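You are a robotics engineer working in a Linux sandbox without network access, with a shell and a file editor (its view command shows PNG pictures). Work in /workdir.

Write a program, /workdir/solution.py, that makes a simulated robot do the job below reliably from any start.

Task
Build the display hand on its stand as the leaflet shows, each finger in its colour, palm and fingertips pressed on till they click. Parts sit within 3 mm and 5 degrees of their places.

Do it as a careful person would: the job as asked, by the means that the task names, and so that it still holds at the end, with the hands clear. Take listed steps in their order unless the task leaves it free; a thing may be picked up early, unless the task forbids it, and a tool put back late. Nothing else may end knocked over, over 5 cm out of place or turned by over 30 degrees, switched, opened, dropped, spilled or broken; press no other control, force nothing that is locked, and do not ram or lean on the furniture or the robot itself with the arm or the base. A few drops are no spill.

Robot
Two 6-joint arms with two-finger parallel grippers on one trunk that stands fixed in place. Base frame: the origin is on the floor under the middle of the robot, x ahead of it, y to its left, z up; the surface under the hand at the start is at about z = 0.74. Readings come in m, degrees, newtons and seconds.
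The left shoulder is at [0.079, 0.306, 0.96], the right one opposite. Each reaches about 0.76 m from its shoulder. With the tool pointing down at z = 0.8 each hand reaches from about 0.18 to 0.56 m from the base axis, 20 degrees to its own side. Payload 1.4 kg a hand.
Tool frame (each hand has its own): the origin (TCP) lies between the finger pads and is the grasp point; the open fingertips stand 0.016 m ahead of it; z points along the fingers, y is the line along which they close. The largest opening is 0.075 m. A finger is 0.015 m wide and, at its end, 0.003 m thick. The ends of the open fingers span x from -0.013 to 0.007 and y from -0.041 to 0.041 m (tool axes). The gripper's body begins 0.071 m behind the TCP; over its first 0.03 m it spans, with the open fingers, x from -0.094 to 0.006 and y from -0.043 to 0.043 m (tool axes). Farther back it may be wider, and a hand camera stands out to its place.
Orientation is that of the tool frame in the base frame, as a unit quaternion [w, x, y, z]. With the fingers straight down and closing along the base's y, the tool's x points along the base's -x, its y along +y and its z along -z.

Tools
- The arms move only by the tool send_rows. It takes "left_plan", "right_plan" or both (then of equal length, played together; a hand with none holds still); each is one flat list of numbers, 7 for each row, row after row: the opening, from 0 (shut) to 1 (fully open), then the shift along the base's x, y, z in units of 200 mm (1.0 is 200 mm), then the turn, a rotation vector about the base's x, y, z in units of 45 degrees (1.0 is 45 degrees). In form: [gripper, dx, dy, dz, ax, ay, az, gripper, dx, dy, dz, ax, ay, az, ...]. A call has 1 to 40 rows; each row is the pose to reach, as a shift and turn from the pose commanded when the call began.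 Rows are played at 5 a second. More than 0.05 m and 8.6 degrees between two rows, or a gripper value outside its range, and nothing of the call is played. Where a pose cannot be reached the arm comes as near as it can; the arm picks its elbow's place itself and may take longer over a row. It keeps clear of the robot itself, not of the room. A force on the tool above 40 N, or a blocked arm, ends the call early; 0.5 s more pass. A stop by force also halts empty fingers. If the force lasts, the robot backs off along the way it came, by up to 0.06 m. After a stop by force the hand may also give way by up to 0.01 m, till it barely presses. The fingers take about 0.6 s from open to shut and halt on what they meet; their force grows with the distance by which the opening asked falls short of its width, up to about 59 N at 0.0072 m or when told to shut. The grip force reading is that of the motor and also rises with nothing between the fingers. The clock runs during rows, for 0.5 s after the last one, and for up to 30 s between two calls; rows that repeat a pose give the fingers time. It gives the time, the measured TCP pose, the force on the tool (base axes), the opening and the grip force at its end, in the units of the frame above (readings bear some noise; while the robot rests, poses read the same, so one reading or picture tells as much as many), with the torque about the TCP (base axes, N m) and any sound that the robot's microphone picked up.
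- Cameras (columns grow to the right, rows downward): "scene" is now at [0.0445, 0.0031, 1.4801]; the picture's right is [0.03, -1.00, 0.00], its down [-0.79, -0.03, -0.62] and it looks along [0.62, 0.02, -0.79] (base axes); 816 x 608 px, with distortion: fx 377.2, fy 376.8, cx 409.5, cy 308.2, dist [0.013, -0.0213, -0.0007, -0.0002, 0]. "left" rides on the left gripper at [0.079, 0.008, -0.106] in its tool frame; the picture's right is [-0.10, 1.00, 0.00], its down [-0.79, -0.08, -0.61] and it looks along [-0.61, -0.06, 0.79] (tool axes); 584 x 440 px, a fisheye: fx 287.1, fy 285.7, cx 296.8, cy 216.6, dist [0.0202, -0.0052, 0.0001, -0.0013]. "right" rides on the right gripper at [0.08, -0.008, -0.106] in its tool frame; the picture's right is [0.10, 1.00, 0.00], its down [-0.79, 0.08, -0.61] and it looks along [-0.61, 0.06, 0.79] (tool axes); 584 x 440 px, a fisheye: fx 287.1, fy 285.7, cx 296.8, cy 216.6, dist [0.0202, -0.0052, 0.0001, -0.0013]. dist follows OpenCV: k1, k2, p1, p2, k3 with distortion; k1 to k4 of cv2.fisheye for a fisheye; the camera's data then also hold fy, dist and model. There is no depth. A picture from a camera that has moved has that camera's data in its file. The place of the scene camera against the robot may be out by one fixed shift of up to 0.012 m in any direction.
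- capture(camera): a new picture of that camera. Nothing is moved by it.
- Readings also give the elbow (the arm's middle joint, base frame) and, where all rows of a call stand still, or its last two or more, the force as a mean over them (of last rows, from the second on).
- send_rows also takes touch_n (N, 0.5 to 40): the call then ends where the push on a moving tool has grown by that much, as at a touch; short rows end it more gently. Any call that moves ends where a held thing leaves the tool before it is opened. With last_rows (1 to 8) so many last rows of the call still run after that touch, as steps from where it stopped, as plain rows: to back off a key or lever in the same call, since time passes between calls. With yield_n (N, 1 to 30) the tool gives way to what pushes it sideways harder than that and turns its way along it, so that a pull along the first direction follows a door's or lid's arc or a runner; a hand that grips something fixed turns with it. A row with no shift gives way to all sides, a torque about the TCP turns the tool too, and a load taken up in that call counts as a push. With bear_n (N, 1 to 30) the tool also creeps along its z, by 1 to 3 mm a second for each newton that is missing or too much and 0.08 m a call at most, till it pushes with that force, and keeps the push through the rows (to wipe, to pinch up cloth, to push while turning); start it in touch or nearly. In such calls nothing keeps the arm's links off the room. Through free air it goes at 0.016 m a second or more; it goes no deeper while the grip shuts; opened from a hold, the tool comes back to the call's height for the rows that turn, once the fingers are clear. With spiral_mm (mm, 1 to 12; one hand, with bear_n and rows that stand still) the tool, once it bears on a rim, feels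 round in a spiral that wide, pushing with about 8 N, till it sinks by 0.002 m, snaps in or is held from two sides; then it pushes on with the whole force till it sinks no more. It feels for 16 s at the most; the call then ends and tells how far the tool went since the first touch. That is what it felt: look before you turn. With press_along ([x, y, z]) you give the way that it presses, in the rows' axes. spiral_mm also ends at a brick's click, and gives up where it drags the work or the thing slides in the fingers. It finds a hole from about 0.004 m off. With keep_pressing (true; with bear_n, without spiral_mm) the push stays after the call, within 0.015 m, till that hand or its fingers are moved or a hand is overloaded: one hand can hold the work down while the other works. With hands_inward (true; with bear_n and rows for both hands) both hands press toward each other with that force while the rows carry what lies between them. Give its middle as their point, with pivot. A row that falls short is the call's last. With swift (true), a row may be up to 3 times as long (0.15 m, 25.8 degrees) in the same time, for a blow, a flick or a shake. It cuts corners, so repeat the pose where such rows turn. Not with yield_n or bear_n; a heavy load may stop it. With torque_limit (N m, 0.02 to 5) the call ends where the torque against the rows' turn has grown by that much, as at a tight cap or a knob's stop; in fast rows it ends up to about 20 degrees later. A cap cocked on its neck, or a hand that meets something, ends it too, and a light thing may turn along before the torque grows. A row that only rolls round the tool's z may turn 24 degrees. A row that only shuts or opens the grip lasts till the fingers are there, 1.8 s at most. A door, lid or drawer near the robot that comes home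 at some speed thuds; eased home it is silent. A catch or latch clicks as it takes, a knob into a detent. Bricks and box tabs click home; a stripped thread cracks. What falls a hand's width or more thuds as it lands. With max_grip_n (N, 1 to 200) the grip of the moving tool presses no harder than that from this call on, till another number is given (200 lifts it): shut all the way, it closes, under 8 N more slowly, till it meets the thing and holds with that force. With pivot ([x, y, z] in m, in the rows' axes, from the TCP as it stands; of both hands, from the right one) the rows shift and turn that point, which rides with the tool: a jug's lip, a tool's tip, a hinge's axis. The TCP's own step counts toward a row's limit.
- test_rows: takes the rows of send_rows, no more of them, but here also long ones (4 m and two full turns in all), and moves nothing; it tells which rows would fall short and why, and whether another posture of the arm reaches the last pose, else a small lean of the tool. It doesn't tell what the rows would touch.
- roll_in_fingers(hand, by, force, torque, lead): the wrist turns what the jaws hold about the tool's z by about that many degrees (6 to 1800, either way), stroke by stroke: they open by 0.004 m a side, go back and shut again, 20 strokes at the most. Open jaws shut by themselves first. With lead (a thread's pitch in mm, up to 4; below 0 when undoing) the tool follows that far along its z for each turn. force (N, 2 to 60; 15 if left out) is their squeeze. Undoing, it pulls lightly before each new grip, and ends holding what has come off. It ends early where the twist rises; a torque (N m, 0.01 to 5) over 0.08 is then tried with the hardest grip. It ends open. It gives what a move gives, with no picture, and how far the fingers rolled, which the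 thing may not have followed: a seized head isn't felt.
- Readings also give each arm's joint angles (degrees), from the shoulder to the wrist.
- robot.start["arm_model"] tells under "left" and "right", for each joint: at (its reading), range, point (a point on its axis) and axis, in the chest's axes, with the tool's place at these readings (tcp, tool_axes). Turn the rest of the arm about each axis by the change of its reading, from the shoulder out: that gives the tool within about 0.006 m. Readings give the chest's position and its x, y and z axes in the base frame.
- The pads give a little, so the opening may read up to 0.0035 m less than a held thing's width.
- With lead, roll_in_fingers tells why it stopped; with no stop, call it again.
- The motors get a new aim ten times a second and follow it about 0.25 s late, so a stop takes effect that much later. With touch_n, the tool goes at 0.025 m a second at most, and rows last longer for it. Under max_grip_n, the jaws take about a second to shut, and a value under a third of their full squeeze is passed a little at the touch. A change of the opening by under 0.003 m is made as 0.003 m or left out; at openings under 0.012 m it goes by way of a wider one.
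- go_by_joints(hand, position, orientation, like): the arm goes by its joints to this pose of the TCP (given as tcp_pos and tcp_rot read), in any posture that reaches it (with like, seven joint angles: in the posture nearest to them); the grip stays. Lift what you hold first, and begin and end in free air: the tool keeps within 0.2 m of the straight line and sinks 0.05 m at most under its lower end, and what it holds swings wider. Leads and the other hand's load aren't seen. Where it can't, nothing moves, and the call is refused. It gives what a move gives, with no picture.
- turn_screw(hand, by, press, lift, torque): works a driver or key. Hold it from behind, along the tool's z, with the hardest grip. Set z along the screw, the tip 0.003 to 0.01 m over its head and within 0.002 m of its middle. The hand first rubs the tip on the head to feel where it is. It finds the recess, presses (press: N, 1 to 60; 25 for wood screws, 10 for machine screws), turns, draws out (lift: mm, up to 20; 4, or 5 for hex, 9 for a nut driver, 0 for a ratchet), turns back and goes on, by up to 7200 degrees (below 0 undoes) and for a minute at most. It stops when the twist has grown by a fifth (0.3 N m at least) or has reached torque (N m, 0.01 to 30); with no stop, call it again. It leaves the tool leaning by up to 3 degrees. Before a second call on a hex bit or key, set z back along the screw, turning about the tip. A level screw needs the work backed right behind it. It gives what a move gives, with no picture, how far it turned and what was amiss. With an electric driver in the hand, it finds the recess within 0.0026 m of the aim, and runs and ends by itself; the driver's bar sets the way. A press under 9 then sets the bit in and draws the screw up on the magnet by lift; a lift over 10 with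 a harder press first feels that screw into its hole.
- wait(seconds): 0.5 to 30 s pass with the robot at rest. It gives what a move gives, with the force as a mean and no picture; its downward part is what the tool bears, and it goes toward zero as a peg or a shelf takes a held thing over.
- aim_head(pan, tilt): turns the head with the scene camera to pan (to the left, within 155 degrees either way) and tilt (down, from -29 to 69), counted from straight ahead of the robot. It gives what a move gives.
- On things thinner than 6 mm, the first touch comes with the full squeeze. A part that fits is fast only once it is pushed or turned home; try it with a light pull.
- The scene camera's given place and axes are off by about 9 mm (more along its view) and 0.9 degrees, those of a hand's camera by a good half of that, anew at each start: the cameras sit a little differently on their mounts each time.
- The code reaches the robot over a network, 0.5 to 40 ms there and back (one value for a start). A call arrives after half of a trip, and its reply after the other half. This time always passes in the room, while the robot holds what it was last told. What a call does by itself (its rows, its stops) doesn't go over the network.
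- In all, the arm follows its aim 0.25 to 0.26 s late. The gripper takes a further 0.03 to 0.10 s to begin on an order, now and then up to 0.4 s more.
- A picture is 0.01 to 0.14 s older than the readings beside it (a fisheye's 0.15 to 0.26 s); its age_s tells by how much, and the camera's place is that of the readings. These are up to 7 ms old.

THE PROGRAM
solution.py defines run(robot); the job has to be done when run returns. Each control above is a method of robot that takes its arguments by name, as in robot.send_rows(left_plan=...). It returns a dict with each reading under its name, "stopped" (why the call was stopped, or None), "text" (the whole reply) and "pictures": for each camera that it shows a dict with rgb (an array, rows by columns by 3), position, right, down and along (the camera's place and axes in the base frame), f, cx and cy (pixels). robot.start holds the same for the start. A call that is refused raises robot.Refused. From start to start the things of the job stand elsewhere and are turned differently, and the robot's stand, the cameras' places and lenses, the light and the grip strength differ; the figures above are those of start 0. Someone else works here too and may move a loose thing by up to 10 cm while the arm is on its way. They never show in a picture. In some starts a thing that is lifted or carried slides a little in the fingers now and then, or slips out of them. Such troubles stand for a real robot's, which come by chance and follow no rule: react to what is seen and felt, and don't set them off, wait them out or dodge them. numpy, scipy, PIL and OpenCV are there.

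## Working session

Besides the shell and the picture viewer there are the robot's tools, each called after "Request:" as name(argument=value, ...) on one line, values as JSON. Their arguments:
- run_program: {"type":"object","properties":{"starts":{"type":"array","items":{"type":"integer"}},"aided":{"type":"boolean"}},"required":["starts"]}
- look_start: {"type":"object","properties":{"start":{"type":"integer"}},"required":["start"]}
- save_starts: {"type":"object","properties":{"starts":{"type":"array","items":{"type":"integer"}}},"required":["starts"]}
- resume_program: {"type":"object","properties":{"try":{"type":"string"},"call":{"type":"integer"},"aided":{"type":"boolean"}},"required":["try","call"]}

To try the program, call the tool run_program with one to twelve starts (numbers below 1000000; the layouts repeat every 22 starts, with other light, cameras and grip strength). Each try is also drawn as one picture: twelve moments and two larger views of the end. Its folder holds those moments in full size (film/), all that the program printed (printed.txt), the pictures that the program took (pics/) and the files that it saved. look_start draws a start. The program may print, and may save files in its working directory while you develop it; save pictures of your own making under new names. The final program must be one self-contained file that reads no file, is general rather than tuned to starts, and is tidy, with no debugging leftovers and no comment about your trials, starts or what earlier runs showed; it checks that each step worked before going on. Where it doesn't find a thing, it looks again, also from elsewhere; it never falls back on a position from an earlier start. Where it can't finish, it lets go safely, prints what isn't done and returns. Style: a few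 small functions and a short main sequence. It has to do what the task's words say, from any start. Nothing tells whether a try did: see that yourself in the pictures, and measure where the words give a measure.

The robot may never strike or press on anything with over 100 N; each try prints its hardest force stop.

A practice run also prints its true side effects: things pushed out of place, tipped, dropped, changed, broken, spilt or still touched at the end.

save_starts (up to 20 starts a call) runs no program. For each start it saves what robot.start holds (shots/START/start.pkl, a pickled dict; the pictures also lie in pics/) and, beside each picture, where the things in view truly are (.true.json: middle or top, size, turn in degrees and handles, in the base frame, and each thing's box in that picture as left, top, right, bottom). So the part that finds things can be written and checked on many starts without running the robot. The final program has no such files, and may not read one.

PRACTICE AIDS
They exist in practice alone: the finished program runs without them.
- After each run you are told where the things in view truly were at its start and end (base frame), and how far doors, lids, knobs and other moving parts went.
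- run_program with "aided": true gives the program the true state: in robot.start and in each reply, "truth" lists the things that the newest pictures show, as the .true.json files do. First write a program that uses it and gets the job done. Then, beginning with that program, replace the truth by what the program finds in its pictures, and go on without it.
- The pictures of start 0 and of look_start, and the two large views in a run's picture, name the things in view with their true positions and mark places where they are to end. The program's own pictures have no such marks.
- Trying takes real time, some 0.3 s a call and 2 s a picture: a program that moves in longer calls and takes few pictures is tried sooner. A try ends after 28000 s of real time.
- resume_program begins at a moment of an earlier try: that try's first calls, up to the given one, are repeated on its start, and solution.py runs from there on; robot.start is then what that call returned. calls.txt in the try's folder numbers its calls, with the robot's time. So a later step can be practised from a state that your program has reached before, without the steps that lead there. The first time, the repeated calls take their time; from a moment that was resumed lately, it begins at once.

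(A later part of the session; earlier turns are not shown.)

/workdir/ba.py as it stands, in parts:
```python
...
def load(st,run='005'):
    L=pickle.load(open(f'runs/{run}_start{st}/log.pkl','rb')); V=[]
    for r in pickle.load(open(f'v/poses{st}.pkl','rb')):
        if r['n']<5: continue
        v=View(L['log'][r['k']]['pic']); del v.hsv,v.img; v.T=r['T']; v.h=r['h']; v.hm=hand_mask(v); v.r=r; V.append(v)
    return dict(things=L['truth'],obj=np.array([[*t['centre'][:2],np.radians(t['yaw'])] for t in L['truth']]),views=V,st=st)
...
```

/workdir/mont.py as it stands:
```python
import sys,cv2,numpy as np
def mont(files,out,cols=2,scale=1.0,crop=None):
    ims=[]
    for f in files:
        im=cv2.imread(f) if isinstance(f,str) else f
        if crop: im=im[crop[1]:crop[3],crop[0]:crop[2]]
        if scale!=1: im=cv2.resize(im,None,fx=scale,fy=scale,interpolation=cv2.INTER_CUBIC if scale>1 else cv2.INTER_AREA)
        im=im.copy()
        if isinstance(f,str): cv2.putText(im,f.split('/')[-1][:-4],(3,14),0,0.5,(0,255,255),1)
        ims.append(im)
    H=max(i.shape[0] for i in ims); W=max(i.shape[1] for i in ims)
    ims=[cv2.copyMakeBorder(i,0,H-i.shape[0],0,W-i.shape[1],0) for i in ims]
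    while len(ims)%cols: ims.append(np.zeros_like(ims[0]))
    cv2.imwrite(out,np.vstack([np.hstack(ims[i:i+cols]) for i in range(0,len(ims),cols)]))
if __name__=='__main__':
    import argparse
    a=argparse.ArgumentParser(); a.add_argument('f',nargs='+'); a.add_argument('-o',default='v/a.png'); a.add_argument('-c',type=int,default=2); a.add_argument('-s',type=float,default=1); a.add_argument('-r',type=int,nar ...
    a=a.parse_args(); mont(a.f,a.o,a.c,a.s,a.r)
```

Request:
run_program(starts=[121,122,123,124,125,126,127,128,129,130,131,133])

```text
start 121: the program ran to its end; ended at 789 s after 471 calls; force stops 0; side effects: none; picture: runs/044_start121/film.png
truly, at the start (base frame, m): hand stand middle [0.389, 0.22, 0.777], turned -98.0 degrees; cuff middle [0.569, 0.234, 0.752], turned 6.0 degrees; wrist ring middle [0.373, -0.126, 0.747], turned 110.0 degrees; long finger segment middle [0.505, 0.05, 0.757], turned -94.0 degrees; long finger segment middle [0.233, -0.324, 0.755], turned -29.0 degrees; short finger segment middle [0.311, -0.006, 0.749], turned 89.0 degrees; long finger segment middle [0.542, -0.078, 0.758], turned -144.0 degrees; short finger segment middle [0.302, 0.477, 0.751], turned -155.0 degrees; long finger segment middle [0.257, 0.173, 0.756], turned 85.0 degrees; short finger segment middle [0.385, -0.029, 0.749], turned -141.0 degrees; long finger segment middle [0.264, 0.029, 0.752], turned -178.0 degrees; short finger segment middle [0.562, 0.025, 0.747], turned 123.0 degrees; palm middle [0.597, -0.163, 0.809], turned -85.0 degrees; fingertip middle [0.219, 0.113, 0.749], turned -160.0 degrees; fingertip middle [0.509, -0.217, 0.749], turned 83.0 degrees; fingertip middle [0.498, 0.194, 0.749],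 turned 116.0 degrees
truly, at the end (base frame, m): hand stand middle [0.386, 0.289, 0.777], turned -98.0 degrees; cuff middle [0.387, 0.289, 0.766], turned 112.0 degrees; wrist ring middle [0.387, 0.289, 0.785], turned -92.0 degrees; long finger segment middle [0.395, 0.35, 0.846], turned 1.0 degrees; long finger segment middle [0.392, 0.325, 0.878], turned 48.0 degrees; short finger segment middle [0.392, 0.325, 0.903], turned -177.0 degrees; long finger segment middle [0.388, 0.302, 0.881], turned -65.0 degrees; short finger segment middle [0.388, 0.301, 0.91], turned 120.0 degrees; long finger segment middle [0.385, 0.278, 0.879], turned 59.0 degrees; short finger segment middle [0.385, 0.278, 0.904], turned 171.0 degrees; long finger segment middle [0.381, 0.254, 0.875], turned 177.0 degrees; short finger segment middle [0.381, 0.254, 0.895], turned -144.0 degrees; palm middle [0.388, 0.302, 0.862], turned -98.0 degrees; fingertip middle [0.388, 0.301, 0.931], turned -65.0 degrees; fingertip middle [0.384, 0.277, 0.924], turned -98.0 degrees; fingertip middle [0.391, 0.325, 0.922], turned 112.0 degrees

start 122: the program ran to its end; ended at 884 s after 455 calls; force stops 0; side effects: none; picture: runs/044_start122/film.png
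truly, at the start (base frame, m): hand stand middle [0.527, 0.083, 0.777], turned 178.0 degrees; cuff middle [0.417, 0.22, 0.752], turned 95.0 degrees; wrist ring middle [0.332, 0.283, 0.747], turned -110.0 degrees; long finger segment middle [0.43, 0.386, 0.757], turned 48.0 degrees; long finger segment middle [0.401, -0.221, 0.755], turned 42.0 degrees; short finger segment middle [0.245, 0.412, 0.749], turned -99.0 degrees; long finger segment middle [0.356, -0.295, 0.758], turned 45.0 degrees; short finger segment middle [0.475, 0.283, 0.751], turned -75.0 degrees; long finger segment middle [0.319, 0.415, 0.756], turned 67.0 degrees; short finger segment middle [0.588, -0.112, 0.749], turned -96.0 degrees; long finger segment middle [0.476, -0.161, 0.752], turned 103.0 degrees; short finger segment middle [0.405, 0.122, 0.747], turned 87.0 degrees; palm middle [0.473, -0.052, 0.809], turned -64.0 degrees; fingertip middle [0.406, 0.051, 0.749], turned -165.0 degrees; fingertip middle [0.308, -0.178, 0.749], turned 70.0 degrees; fingertip middle [0.293, 0.124, 0.749], turned 125.0 degrees
truly, at the end (base frame, m): hand stand middle [0.526, 0.083, 0.777], turned 179.0 degrees; cuff middle [0.526, 0.084, 0.766], turned 76.0 degrees; wrist ring middle [0.527, 0.084, 0.785], turned 114.0 degrees; long finger segment middle [0.464, 0.085, 0.846], turned 34.0 degrees; long finger segment middle [0.49, 0.084, 0.878], turned 72.0 degrees; short finger segment middle [0.49, 0.084, 0.903], turned 77.0 degrees; long finger segment middle [0.514, 0.084, 0.881], turned 102.0 degrees; short finger segment middle [0.514, 0.083, 0.909], turned -64.0 degrees; palm middle [0.514, 0.084, 0.862], turned -1.0 degrees; fingertip middle [0.538, 0.083, 0.924], turned -177.0 degrees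; fingertip middle [0.465, 0.085, 0.873], turned -135.0 degrees; fingertip middle [0.514, 0.084, 0.931], turned 164.0 degrees; fingertip middle [0.49, 0.084, 0.922], turned -135.0 degrees; fingertip middle [0.562, 0.083, 0.913], turned 176.0 degrees

start 123: the program ran to its end; ended at 998 s after 566 calls; force stops 0; side effects: none; picture: runs/044_start123/film.png
truly, at the start (base frame, m): hand stand middle [0.412, -0.108, 0.777], turned -97.0 degrees; cuff middle [0.435, 0.155, 0.752], turned 37.0 degrees; wrist ring middle [0.528, -0.046, 0.747], turned 8.0 degrees; long finger segment middle [0.526, 0.186, 0.757], turned -138.0 degrees; long finger segment middle [0.277, -0.071, 0.755], turned 152.0 degrees; short finger segment middle [0.521, 0.039, 0.749], turned -107.0 degrees; long finger segment middle [0.466, -0.377, 0.758], turned 32.0 degrees; short finger segment middle [0.376, 0.352, 0.751], turned 76.0 degrees; long finger segment middle [0.526, 0.268, 0.756], turned 80.0 degrees; short finger segment middle [0.453, -0.308, 0.749], turned -109.0 degrees; long finger segment middle [0.566, 0.012, 0.752], turned 102.0 degrees; short finger segment middle [0.426, 0.3, 0.747], turned -59.0 degrees; palm middle [0.672, -0.194, 0.809], turned -121.0 degrees; fingertip middle [0.624, 0.086, 0.749], turned 133.0 degrees; fingertip middle [0.363, -0.225, 0.749], turned 136.0 degrees; fingertip middle [0.303, 0.265, 0.749], turned 109.0 degrees
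truly, at the end (base frame, m): hand stand middle [0.412, -0.108, 0.777], turned -97.0 degrees; cuff middle [0.412, -0.107, 0.766], turned 30.0 degrees; wrist ring middle [0.411, -0.107, 0.785], turned -135.0 degrees; long finger segment middle [0.418, -0.047, 0.846], turned 163.0 degrees; long finger segment middle [0.416, -0.072, 0.878], turned 141.0 degrees; short finger segment middle [0.416, -0.072, 0.903], turned -49.0 degrees; long finger segment middle [0.413, -0.096, 0.881], turned 99.0 degrees; short finger segment middle [0.413, -0.095, 0.91], turned 55.0 degrees; long finger segment middle [0.41, -0.119, 0.879], turned -1.0 degrees; short finger segment middle [0.41, -0.12, 0.904], turned -40.0 degrees; long finger segment middle [0.407, -0.143, 0.875], turned 155.0 degrees; short finger segment middle [0.407, -0.143, 0.895], turned -125.0 degrees; palm middle [0.413, -0.095, 0.862], turned -97.0 degrees; fingertip middle [0.413, -0.096, 0.931], turned -6.0 degrees; fingertip middle [0.41, -0.12, 0.924], turned 68.0 degrees; fingertip middle [0.416, -0.072, 0.922], turned 129.0 degrees

start 124: the program ran to its end; ended at 892 s after 470 calls; force stops 0; side effects: none; picture: runs/044_start124/film.png
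truly, at the start (base frame, m): hand stand middle [0.519, 0.026, 0.777], turned -62.0 degrees; cuff middle [0.426, 0.491, 0.752], turned -55.0 degrees; wrist ring middle [0.671, -0.07, 0.747], turned -73.0 degrees; long finger segment middle [0.383, -0.076, 0.757], turned -33.0 degrees; long finger segment middle [0.424, -0.177, 0.755], turned -166.0 degrees; short finger segment middle [0.496, 0.337, 0.749], turned -90.0 degrees; long finger segment middle [0.384, 0.039, 0.758], turned -78.0 degrees; short finger segment middle [0.582, 0.269, 0.751], turned 47.0 degrees; long finger segment middle [0.441, 0.238, 0.756], turned 83.0 degrees; short finger segment middle [0.443, -0.293, 0.749], turned 163.0 degrees; long finger segment middle [0.663, -0.003, 0.752], turned -54.0 degrees; short finger segment middle [0.519, 0.197, 0.747], turned -109.0 degrees; palm middle [0.646, -0.176, 0.809], turned -102.0 degrees; fingertip middle [0.395, 0.13, 0.749], turned -171.0 degrees; fingertip middle [0.357, -0.15, 0.749], turned -57.0 degrees; fingertip middle [0.548, 0.385, 0.749], turned -115.0 degrees
truly, at the end (base frame, m): hand stand middle [0.519, 0.026, 0.777], turned -62.0 degrees; cuff middle [0.519, 0.027, 0.766], turned -116.0 degrees; wrist ring middle [0.52, 0.027, 0.785], turned -62.0 degrees; long finger segment middle [0.491, 0.081, 0.846], turned -23.0 degrees; long finger segment middle [0.503, 0.058, 0.878], turned -153.0 degrees; short finger segment middle [0.503, 0.058, 0.903], turned -154.0 degrees; long finger segment middle [0.514, 0.037, 0.881], turned -66.0 degrees; short finger segment middle [0.514, 0.037, 0.91], turned 8.0 degrees; long finger segment middle [0.525, 0.016, 0.879], turned 37.0 degrees; short finger segment middle [0.525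, 0.016, 0.904], turned -126.0 degrees; long finger segment middle [0.536, -0.005, 0.875], turned -70.0 degrees; short finger segment middle [0.536, -0.006, 0.895], turned -161.0 degrees; palm middle [0.514, 0.037, 0.862], turned -63.0 degrees; fingertip middle [0.503, 0.058, 0.922], turned 87.0 degrees; fingertip middle [0.536, -0.006, 0.913], turned -110.0 degrees; fingertip middle [0.514, 0.037, 0.931], turned 134.0 degrees

start 125: the program ran to its end; ended at 908 s after 507 calls; force stops 0; side effects: none; picture: runs/044_start125/film.png
truly, at the start (base frame, m): hand stand middle [0.341, -0.108, 0.777], turned 96.0 degrees; cuff middle [0.562, 0.071, 0.752], turned -9.0 degrees; wrist ring middle [0.379, -0.464, 0.747], turned -75.0 degrees; long finger segment middle [0.415, 0.343, 0.757], turned 121.0 degrees; long finger segment middle [0.536, -0.106, 0.755], turned -67.0 degrees; short finger segment middle [0.625, 0.248, 0.749], turned 124.0 degrees; long finger segment middle [0.445, -0.339, 0.758], turned -101.0 degrees; short finger segment middle [0.333, 0.277, 0.751], turned 179.0 degrees; long finger segment middle [0.432, 0.227, 0.756], turned 146.0 degrees; short finger segment middle [0.549, -0.205, 0.749], turned 103.0 degrees; long finger segment middle [0.587, -0.097, 0.752], turned -57.0 degrees; short finger segment middle [0.464, -0.094, 0.747], turned -54.0 degrees; palm middle [0.715, -0.144, 0.809], turned -88.0 degrees; fingertip middle [0.538, -0.054, 0.749], turned -19.0 degrees; fingertip middle [0.53, -0.162, 0.749], turned 169.0 degrees; fingertip middle [0.392, 0.115, 0.749], turned -36.0 degrees
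truly, at the end (base frame, m): hand stand middle [0.341, -0.108, 0.777], turned 96.0 degrees; cuff middle [0.341, -0.108, 0.766], turned -33.0 degrees; wrist ring middle [0.341, -0.108, 0.785], turned -11.0 degrees; long finger segment middle [0.334, -0.047, 0.846], turned 28.0 degrees; long finger segment middle [0.336, -0.072, 0.878], turned 14.0 degrees; short finger segment middle [0.337, -0.073, 0.903], turned 56.0 degrees; long finger segment middle [0.34, -0.097, 0.881], turned -35.0 degrees; short finger segment middle [0.339, -0.097, 0.91], turned 148.0 degrees; long finger segment middle [0.342, -0.12, 0.879], turned 77.0 degrees; short finger segment middle [0.342, -0.12, 0.904], turned 169.0 degrees; long finger segment middle [0.345, -0.145, 0.875], turned 13.0 degrees; short finger segment middle [0.345, -0.144, 0.895], turned 0.0 degrees; palm middle [0.339, -0.096, 0.862], turned -83.0 degrees; fingertip middle [0.339, -0.096, 0.931], turned 82.0 degrees; fingertip middle [0.342, -0.12, 0.924], turned -90.0 degrees; fingertip middle [0.334, -0.047, 0.873], turned 100.0 degrees

start 126: the program ran to its end; ended at 1024 s after 544 calls; force stops 0; side effects: none; picture: runs/044_start126/film.png
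truly, at the start (base frame, m): hand stand middle [0.516, 0.136, 0.777], turned -67.0 degrees; cuff middle [0.388, 0.266, 0.752], turned 63.0 degrees; wrist ring middle [0.505, -0.211, 0.747], turned 89.0 degrees; long finger segment middle [0.305, 0.204, 0.757], turned 117.0 degrees; long finger segment middle [0.409, 0.079, 0.755], turned -137.0 degrees; short finger segment middle [0.551, 0.342, 0.749], turned -95.0 degrees; long finger segment middle [0.379, 0.171, 0.758], turned 169.0 degrees; short finger segment middle [0.337, -0.035, 0.751], turned -7.0 degrees; long finger segment middle [0.362, 0.015, 0.756], turned 131.0 degrees; short finger segment middle [0.579, -0.307, 0.749], turned 156.0 degrees; long finger segment middle [0.288, -0.124, 0.752], turned 89.0 degrees; short finger segment middle [0.44, 0.353, 0.747], turned 176.0 degrees; palm middle [0.703, -0.082, 0.809], turned -64.0 degrees; fingertip middle [0.537, 0.271, 0.749], turned -9.0 degrees; fingertip middle [0.389, -0.258, 0.749], turned -174.0 degrees; fingertip middle [0.391, 0.379, 0.749], turned -50.0 degrees
truly, at the end (base frame, m): hand stand middle [0.516, 0.136, 0.777], turned -67.0 degrees; cuff middle [0.516, 0.136, 0.766], turned -32.0 degrees; wrist ring middle [0.516, 0.136, 0.785], turned 128.0 degrees; long finger segment middle [0.492, 0.192, 0.846], turned -129.0 degrees; long finger segment middle [0.502, 0.169, 0.878], turned -141.0 degrees; short finger segment middle [0.501, 0.169, 0.903], turned -160.0 degrees; long finger segment middle [0.511, 0.147, 0.881], turned 163.0 degrees; short finger segment middle [0.511, 0.147, 0.909], turned 2.0 degrees; long finger segment middle [0.521, 0.125, 0.879], turned 111.0 degrees; short finger segment middle [0.522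, 0.125, 0.904], turned 138.0 degrees; long finger segment middle [0.531, 0.104, 0.875], turned 105.0 degrees; short finger segment middle [0.531, 0.104, 0.895], turned 108.0 degrees; palm middle [0.511, 0.148, 0.862], turned -66.0 degrees; fingertip middle [0.502, 0.169, 0.922], turned 117.0 degrees; fingertip middle [0.521, 0.125, 0.924], turned 130.0 degrees; fingertip middle [0.491, 0.192, 0.873], turned -80.0 degrees

start 127: the program ran to its end; ended at 875 s after 474 calls; force stops 0; side effects: none; picture: runs/044_start127/film.png
truly, at the start (base frame, m): hand stand middle [0.478, -0.03, 0.777], turned -106.0 degrees; cuff middle [0.462, 0.126, 0.752], turned -177.0 degrees; wrist ring middle [0.45, -0.526, 0.747], turned -128.0 degrees; long finger segment middle [0.379, -0.215, 0.757], turned 179.0 degrees; long finger segment middle [0.317, -0.055, 0.755], turned -75.0 degrees; short finger segment middle [0.612, -0.143, 0.749], turned 134.0 degrees; long finger segment middle [0.674, -0.083, 0.758], turned 74.0 degrees; short finger segment middle [0.287, 0.317, 0.751], turned 106.0 degrees; long finger segment middle [0.669, 0.069, 0.756], turned -15.0 degrees; short finger segment middle [0.602, -0.023, 0.749], turned 126.0 degrees; long finger segment middle [0.369, -0.363, 0.752], turned 144.0 degrees; short finger segment middle [0.391, 0.102, 0.747], turned -69.0 degrees; palm middle [0.531, -0.267, 0.809], turned -86.0 degrees; fingertip middle [0.405, 0.248, 0.749], turned 29.0 degrees; fingertip middle [0.375, 0.058, 0.749], turned 37.0 degrees; fingertip middle [0.502, 0.183, 0.749], turned 20.0 degrees
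truly, at the end (base frame, m): hand stand middle [0.478, -0.03, 0.777], turned -106.0 degrees; cuff middle [0.478, -0.03, 0.766], turned 166.0 degrees; wrist ring middle [0.478, -0.03, 0.785], turned -154.0 degrees; long finger segment middle [0.495, 0.029, 0.846], turned -178.0 degrees; long finger segment middle [0.488, 0.004, 0.878], turned -59.0 degrees; short finger segment middle [0.488, 0.004, 0.903], turned 174.0 degrees; long finger segment middle [0.482, -0.019, 0.881], turned 122.0 degrees; short finger segment middle [0.481, -0.019, 0.91], turned 130.0 degrees; long finger segment middle [0.475, -0.042, 0.879], turned -11.0 degrees; short finger segment middle [0.474, -0.042, 0.904], turned 122.0 degrees; long finger segment middle [0.468, -0.065, 0.875], turned -126.0 degrees; short finger segment middle [0.468, -0.065, 0.895], turned 55.0 degrees; palm middle [0.481, -0.018, 0.862], turned -106.0 degrees; fingertip middle [0.495, 0.029, 0.873], turned 121.0 degrees; fingertip middle [0.474, -0.042, 0.924], turned 58.0 degrees; fingertip middle [0.488, 0.004, 0.922], turned 120.0 degrees

start 128: the program ran to its end; ended at 806 s after 457 calls; force stops 0; side effects: none; picture: runs/044_start128/film.png
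truly, at the start (base frame, m): hand stand middle [0.45, -0.093, 0.777], turned 86.0 degrees; cuff middle [0.447, 0.134, 0.752], turned -163.0 degrees; wrist ring middle [0.453, -0.228, 0.747], turned 97.0 degrees; long finger segment middle [0.414, 0.389, 0.757], turned 153.0 degrees; long finger segment middle [0.329, -0.15, 0.755], turned 173.0 degrees; short finger segment middle [0.51, 0.205, 0.749], turned 123.0 degrees; long finger segment middle [0.59, -0.162, 0.758], turned -90.0 degrees; short finger segment middle [0.589, 0.027, 0.751], turned -102.0 degrees; long finger segment middle [0.36, 0.312, 0.756], turned -24.0 degrees; short finger segment middle [0.671, -0.176, 0.749], turned 132.0 degrees; long finger segment middle [0.611, -0.434, 0.752], turned -44.0 degrees; short finger segment middle [0.383, 0.269, 0.747], turned -43.0 degrees; palm middle [0.552, -0.295, 0.809], turned -63.0 degrees; fingertip middle [0.58, 0.161, 0.749], turned 110.0 degrees; fingertip middle [0.54, -0.059, 0.749], turned -120.0 degrees; fingertip middle [0.511, 0.097, 0.749], turned 119.0 degrees
truly, at the end (base frame, m): hand stand middle [0.45, -0.093, 0.777], turned 86.0 degrees; cuff middle [0.45, -0.093, 0.766], turned 179.0 degrees; wrist ring middle [0.45, -0.093, 0.785], turned 106.0 degrees; long finger segment middle [0.454, -0.032, 0.846], turned 76.0 degrees; long finger segment middle [0.453, -0.057, 0.878], turned 168.0 degrees; short finger segment middle [0.453, -0.057, 0.903], turned 76.0 degrees; long finger segment middle [0.451, -0.081, 0.881], turned -58.0 degrees; short finger segment middle [0.451, -0.081, 0.91], turned -103.0 degrees; long finger segment middle [0.449, -0.104, 0.879], turned -27.0 degrees; short finger segment middle [0.45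, -0.105, 0.904], turned -170.0 degrees; long finger segment middle [0.448, -0.128, 0.875], turned 26.0 degrees; short finger segment middle [0.448, -0.129, 0.895], turned -34.0 degrees; palm middle [0.451, -0.08, 0.862], turned -94.0 degrees; fingertip middle [0.449, -0.105, 0.924], turned 86.0 degrees; fingertip middle [0.448, -0.129, 0.913], turned -94.0 degrees; fingertip middle [0.453, -0.057, 0.922], turned 72.0 degrees

start 129: the program ran to its end; ended at 1014 s after 516 calls; force stops 0; side effects: none; picture: runs/044_start129/film.png
truly, at the start (base frame, m): hand stand middle [0.496, 0.037, 0.777], turned -90.0 degrees; cuff middle [0.351, -0.005, 0.752], turned -38.0 degrees; wrist ring middle [0.386, -0.289, 0.747], turned -121.0 degrees; long finger segment middle [0.591, -0.003, 0.757], turned -61.0 degrees; long finger segment middle [0.371, -0.118, 0.755], turned -37.0 degrees; short finger segment middle [0.606, 0.153, 0.749], turned 46.0 degrees; long finger segment middle [0.318, -0.389, 0.758], turned 37.0 degrees; short finger segment middle [0.426, 0.164, 0.751], turned -174.0 degrees; long finger segment middle [0.461, 0.282, 0.756], turned 34.0 degrees; short finger segment middle [0.493, -0.154, 0.749], turned 90.0 degrees; long finger segment middle [0.516, -0.101, 0.752], turned 176.0 degrees; short finger segment middle [0.352, 0.393, 0.747], turned -130.0 degrees; palm middle [0.671, -0.056, 0.809], turned -100.0 degrees; fingertip middle [0.478, 0.362, 0.749], turned -121.0 degrees; fingertip middle [0.513, 0.15, 0.749], turned -176.0 degrees; fingertip middle [0.644, 0.299, 0.749], turned 106.0 degrees
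truly, at the end (base frame, m): hand stand middle [0.496, 0.037, 0.777], turned -90.0 degrees; cuff middle [0.496, 0.037, 0.766], turned -125.0 degrees; wrist ring middle [0.496, 0.036, 0.785], turned -71.0 degrees; long finger segment middle [0.496, 0.098, 0.846], turned -27.0 degrees; long finger segment middle [0.496, 0.073, 0.878], turned -37.0 degrees; short finger segment middle [0.496, 0.073, 0.903], turned 0.0 degrees; long finger segment middle [0.496, 0.048, 0.881], turned 53.0 degrees; short finger segment middle [0.497, 0.048, 0.91], turned 172.0 degrees; long finger segment middle [0.496, 0.024, 0.879], turned -22.0 degrees; short finger segment middle [0.496, 0.025, 0.904], turned 134.0 degrees; long finger segment middle [0.496, 0.0, 0.875], turned -130.0 degrees; short finger segment middle [0.496, 0.0, 0.895], turned 171.0 degrees; palm middle [0.496, 0.049, 0.862], turned -90.0 degrees; fingertip middle [0.496, 0.098, 0.873], turned 88.0 degrees; fingertip middle [0.496, 0.073, 0.923], turned 75.0 degrees; fingertip middle [0.496, 0.049, 0.931], turned -106.0 degrees

start 130: the program ran to its end; ended at 835 s after 471 calls; force stops 0; side effects: none; picture: runs/044_start130/film.png
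truly, at the start (base frame, m): hand stand middle [0.475, -0.125, 0.777], turned -9.0 degrees; cuff middle [0.604, 0.264, 0.752], turned 100.0 degrees; wrist ring middle [0.297, -0.162, 0.747], turned -23.0 degrees; long finger segment middle [0.438, 0.214, 0.757], turned -38.0 degrees; long finger segment middle [0.336, -0.324, 0.755], turned 100.0 degrees; short finger segment middle [0.493, 0.342, 0.749], turned -159.0 degrees; long finger segment middle [0.505, -0.016, 0.758], turned -92.0 degrees; short finger segment middle [0.34, -0.087, 0.751], turned 11.0 degrees; long finger segment middle [0.51, 0.238, 0.756], turned -37.0 degrees; short finger segment middle [0.382, -0.487, 0.749], turned 88.0 degrees; long finger segment middle [0.425, -0.266, 0.752], turned -110.0 degrees; short finger segment middle [0.553, 0.098, 0.747], turned -82.0 degrees; palm middle [0.556, -0.284, 0.809], turned -120.0 degrees; fingertip middle [0.626, 0.054, 0.749], turned -3.0 degrees; fingertip middle [0.384, 0.08, 0.749], turned -178.0 degrees; fingertip middle [0.444, 0.014, 0.749], turned 65.0 degrees
truly, at the end (base frame, m): hand stand middle [0.475, -0.125, 0.777], turned -9.0 degrees; cuff middle [0.474, -0.125, 0.766], turned 62.0 degrees; wrist ring middle [0.475, -0.125, 0.785], turned -93.0 degrees; long finger segment middle [0.414, -0.115, 0.846], turned -63.0 degrees; long finger segment middle [0.439, -0.12, 0.878], turned 106.0 degrees; short finger segment middle [0.439, -0.119, 0.903], turned 175.0 degrees; short finger segment middle [0.463, -0.123, 0.91], turned -53.0 degrees; palm middle [0.462, -0.123, 0.862], turned -9.0 degrees; fingertip middle [0.463, -0.123, 0.931], turned 155.0 degrees; fingertip middle [0.439, -0.119, 0.922], turned 136.0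 degrees; fingertip middle [0.51, -0.131, 0.913], turned 168.0 degrees; fingertip middle [0.486, -0.127, 0.924], turned 154.0 degrees; fingertip middle [0.414, -0.115, 0.873], turned 126.0 degrees

start 131: the program ran to its end; ended at 998 s after 534 calls; force stops 0; side effects: none; picture: runs/044_start131/film.png
truly, at the start (base frame, m): hand stand middle [0.531, 0.026, 0.777], turned -171.0 degrees; cuff middle [0.56, 0.149, 0.752], turned 116.0 degrees; wrist ring middle [0.565, -0.15, 0.747], turned 4.0 degrees; long finger segment middle [0.284, 0.331, 0.757], turned 102.0 degrees; long finger segment middle [0.366, 0.108, 0.755], turned -26.0 degrees; short finger segment middle [0.418, 0.22, 0.749], turned -70.0 degrees; long finger segment middle [0.605, -0.285, 0.758], turned -138.0 degrees; short finger segment middle [0.353, 0.442, 0.751], turned -89.0 degrees; long finger segment middle [0.429, -0.195, 0.756], turned -94.0 degrees; short finger segment middle [0.426, -0.302, 0.749], turned 108.0 degrees; long finger segment middle [0.558, -0.064, 0.752], turned -76.0 degrees; short finger segment middle [0.29, 0.103, 0.747], turned 79.0 degrees; palm middle [0.664, -0.163, 0.809], turned -75.0 degrees; fingertip middle [0.541, 0.317, 0.749], turned -26.0 degrees; fingertip middle [0.713, -0.065, 0.749], turned 33.0 degrees; fingertip middle [0.342, 0.324, 0.749], turned -8.0 degrees
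truly, at the end (base frame, m): hand stand middle [0.531, 0.026, 0.777], turned -171.0 degrees; cuff middle [0.531, 0.026, 0.766], turned 107.0 degrees; wrist ring middle [0.53, 0.025, 0.785], turned 30.0 degrees; long finger segment middle [0.47, 0.016, 0.846], turned -11.0 degrees; long finger segment middle [0.495, 0.021, 0.878], turned -16.0 degrees; short finger segment middle [0.496, 0.02, 0.903], turned -77.0 degrees; long finger segment middle [0.519, 0.024, 0.881], turned -111.0 degrees; short finger segment middle [0.519, 0.024, 0.91], turned -155.0 degrees; long finger segment middle [0.543, 0.027, 0.879], turned -49.0 degrees; short finger segment middle [0.543, 0.027, 0.904], turned 134.0 degrees; long finger segment middle [0.566, 0.031, 0.875], turned -64.0 degrees; short finger segment middle [0.567, 0.031, 0.895], turned -176.0 degrees; palm middle [0.518, 0.024, 0.862], turned 8.0 degrees; fingertip middle [0.519, 0.024, 0.931], turned 172.0 degrees; fingertip middle [0.543, 0.027, 0.924], turned -8.0 degrees; fingertip middle [0.47, 0.017, 0.873], turned 144.0 degrees

start 133: the program ran to its end; ended at 860 s after 489 calls; force stops 0; side effects: none; picture: runs/044_start133/film.png
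truly, at the start (base frame, m): hand stand middle [0.488, 0.061, 0.777], turned -105.0 degrees; cuff middle [0.258, 0.207, 0.752], turned 49.0 degrees; wrist ring middle [0.284, -0.314, 0.747], turned -3.0 degrees; long finger segment middle [0.329, 0.384, 0.757], turned 54.0 degrees; long finger segment middle [0.375, -0.109, 0.755], turned 160.0 degrees; short finger segment middle [0.612, 0.034, 0.749], turned 83.0 degrees; long finger segment middle [0.391, 0.046, 0.758], turned -75.0 degrees; short finger segment middle [0.517, 0.346, 0.751], turned -158.0 degrees; long finger segment middle [0.489, 0.475, 0.756], turned -113.0 degrees; short finger segment middle [0.544, -0.333, 0.749], turned -98.0 degrees; long finger segment middle [0.369, 0.185, 0.752], turned 158.0 degrees; short finger segment middle [0.483, 0.209, 0.747], turned 66.0 degrees; palm middle [0.463, -0.131, 0.809], turned -76.0 degrees; fingertip middle [0.265, 0.32, 0.749], turned -75.0 degrees; fingertip middle [0.367, 0.342, 0.749], turned 94.0 degrees; fingertip middle [0.458, -0.378, 0.749], turned 72.0 degrees
truly, at the end (base frame, m): hand stand middle [0.488, 0.061, 0.777], turned -105.0 degrees; cuff middle [0.488, 0.061, 0.766], turned -110.0 degrees; wrist ring middle [0.488, 0.061, 0.785], turned -17.0 degrees; long finger segment middle [0.505, 0.119, 0.846], turned 128.0 degrees; long finger segment middle [0.498, 0.096, 0.878], turned 129.0 degrees; short finger segment middle [0.497, 0.095, 0.903], turned 130.0 degrees; long finger segment middle [0.491, 0.072, 0.881], turned -111.0 degrees; short finger segment middle [0.491, 0.073, 0.909], turned -176.0 degrees; long finger segment middle [0.484, 0.049, 0.879], turned -165.0 degrees; short finger segment middle [0.484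, 0.049, 0.904], turned -23.0 degrees; long finger segment middle [0.478, 0.026, 0.875], turned 161.0 degrees; short finger segment middle [0.478, 0.026, 0.895], turned -1.0 degrees; palm middle [0.491, 0.073, 0.862], turned -106.0 degrees; fingertip middle [0.498, 0.095, 0.922], turned 117.0 degrees; fingertip middle [0.484, 0.049, 0.925], turned -92.0 degrees; fingertip middle [0.505, 0.12, 0.873], turned 119.0 degrees
```

```bash
cd /workdir; for d in runs/044_*; do echo "$d: $(cat $d/printed.txt | head -3)"; done; ls runs/044_start121/ runs/044_start121/pics | head -60; head -c 1500 runs/044_start121/calls.txt
```

```text
runs/044_start121: 
runs/044_start122: 
runs/044_start123: 
runs/044_start124: 
runs/044_start125: 
runs/044_start126: 
runs/044_start127: 
runs/044_start128: 
runs/044_start129: 
runs/044_start130: 
runs/044_start131: 
runs/044_start133: 
runs/044_start121/:
calls.txt
film
film.png
pics
printed.txt
solution.py

runs/044_start121/pics:
000_left.json
000_left.png
000_right.json
000_right.png
000_scene.json
000_scene.png
004_scene.json
004_scene.png
007_left.json
007_left.png
009_left.json
009_left.png
012_left.json
012_left.png
014_left.json
014_left.png
018_right.json
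018_right.png
021_right.json
021_right.png
023_right.json
023_right.png
026_right.json
026_right.png
030_left.json
030_left.png
035_left.json
035_left.png
041_right.json
041_right.png
043_right.json
043_right.png
047_right.json
047_right.png
049_right.json
049_right.png
054_right.json
054_right.png
057_scene.json
057_scene.png
061_left.json
061_left.png
063_left.json
063_left.png
067_left.json
067_left.png
070_left.json
070_left.png
072_left.json
072_left.png
074_left.json
1 4.0 s send_rows
2 7.2 s send_rows
3 7.2 s capture
4 13.6 s send_rows
5 13.6 s capture
6 16.6 s send_rows
7 16.6 s capture
8 20.4 s send_rows
9 20.4 s capture
10 23.6 s send_rows
11 23.6 s capture
12 28.1 s send_rows
13 31.2 s send_rows
14 31.2 s capture
15 34.2 s send_rows
16 34.2 s capture
17 38.0 s send_rows
18 38.0 s capture
19 41.4 s send_rows
20 41.5 s capture
21 52.8 s send_rows
22 56.8 s send_rows
23 56.8 s capture
24 58.1 s send_rows
25 61.1 s send_rows
26 62.6 s send_rows
27 62.6 s capture
28 80.8 s send_rows
29 86.2 s send_rows
30 86.9 s send_rows
31 87.0 s capture
32 88.8 s send_rows
33 88.8 s capture
34 90.1 s send_rows
35 91.8 s send_rows
36 91.9 s capture
37 96.1 s send_rows
38 96.1 s capture
39 99.5 s send_rows
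40 100.6 s send_rows
41 102.4 s send_rows
42 102.4 s capture
43 108.1 s send_rows
44 108.1 s capture
45 116.4 s send_rows
46 119.1 s send_rows
47 119.1 s capture
48 121.9 s send_rows
49 121.9 s capture
50 124.3 s send_rows
51 127.0 s send_rows
52 127.1 s capture
53 132.2 s send_rows
54 132.2 s capture
55 133.4 s send_rows
56 133.4 s capture
57 134.7 s send_rows
58 134.7 s capture
59 136.0 s send_rows
60 137.0 s send_rows
61 138.5 s send_rows
62 139.6 s send_rows
63 141.8 s send_rows
64 141.8 s capture
65 143.8 s send_rows
66 143.9 s capture
67 152.2 s send_rows
68 153.3 s send_rows
69 153.4 s capture
70 156.1 s send_rows
71 156.1 s capture
72 158.2 s send_rows
73 160.2 s send_rows
74 162.1 s send_rows
75 164.1 s send_rows
76 166.2 s send_rows
77 168.9 
```

View /workdir/runs/044_start121/film.png

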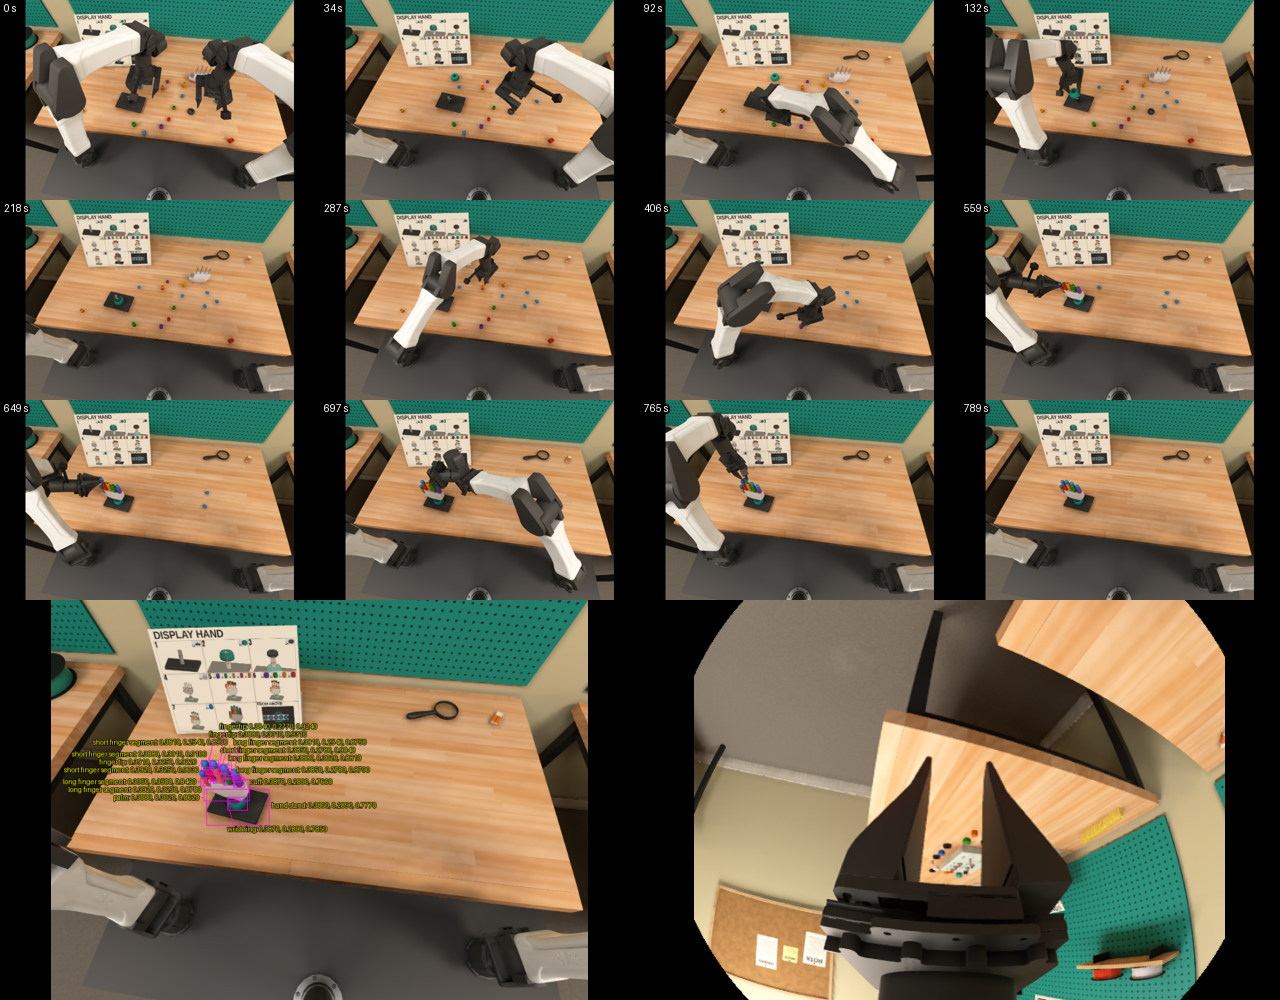

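```bash
cd /workdir/runs/044_start121 && ls film; cd pics; python3 /workdir/mont.py 018_right.png 023_right.png 026_right.png 030_left.png 035_left.png 041_right.png 043_right.png 047_right.png 049_right.png 054_right.png 061_left.png 070_left.png -c 4 -s 0.8 -o /workdir/v/a.png; for f in 0[2-7]*json; do python3 -c "
import json,sys; d=json.load(open('$f')); print('$f',[round(x,3) for x in d['position']],[round(x,2) for x in d['along']], d.get('t',''))"; done
```

```text
00_0s.png
01_34s.png
02_92s.png
03_132s.png
04_218s.png
05_287s.png
06_406s.png
07_559s.png
08_649s.png
09_697s.png
10_765s.png
11_789s.png
021_right.json [0.28, -0.202, 1.068] [0.28, 0.59, -0.75] 
023_right.json [0.329, -0.159, 1.051] [0.82, -0.33, -0.47] 
026_right.json [0.306, -0.393, 1.053] [0.34, 0.38, -0.86] 
030_left.json [0.239, 0.015, 0.887] [-0.19, 0.66, -0.73] 
035_left.json [0.309, -0.004, 0.908] [-0.19, 0.66, -0.73] 
041_right.json [0.247, 0.013, 0.919] [0.07, 0.61, -0.79] 
043_right.json [0.247, 0.013, 0.874] [0.07, 0.6, -0.8] 
047_right.json [0.249, 0.012, 0.919] [0.07, 0.6, -0.8] 
049_right.json [0.357, -0.245, 0.915] [0.49, 0.33, -0.81] 
054_right.json [0.355, -0.245, 0.915] [0.48, 0.34, -0.81] 
057_scene.json [0.031, 0.009, 1.467] [0.48, 0.06, -0.88] 
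061_left.json [0.592, 0.308, 0.912] [-0.17, -0.61, -0.77] 
063_left.json [0.593, 0.309, 0.868] [-0.18, -0.61, -0.77] 
067_left.json [0.593, 0.309, 0.91] [-0.18, -0.61, -0.77] 
070_left.json [0.301, 0.289, 0.959] [0.64, -0.02, -0.77] 
072_left.json [0.301, 0.292, 0.944] [0.65, -0.03, -0.76] 
074_left.json [0.304, 0.292, 0.941] [0.66, -0.04, -0.75] 
```

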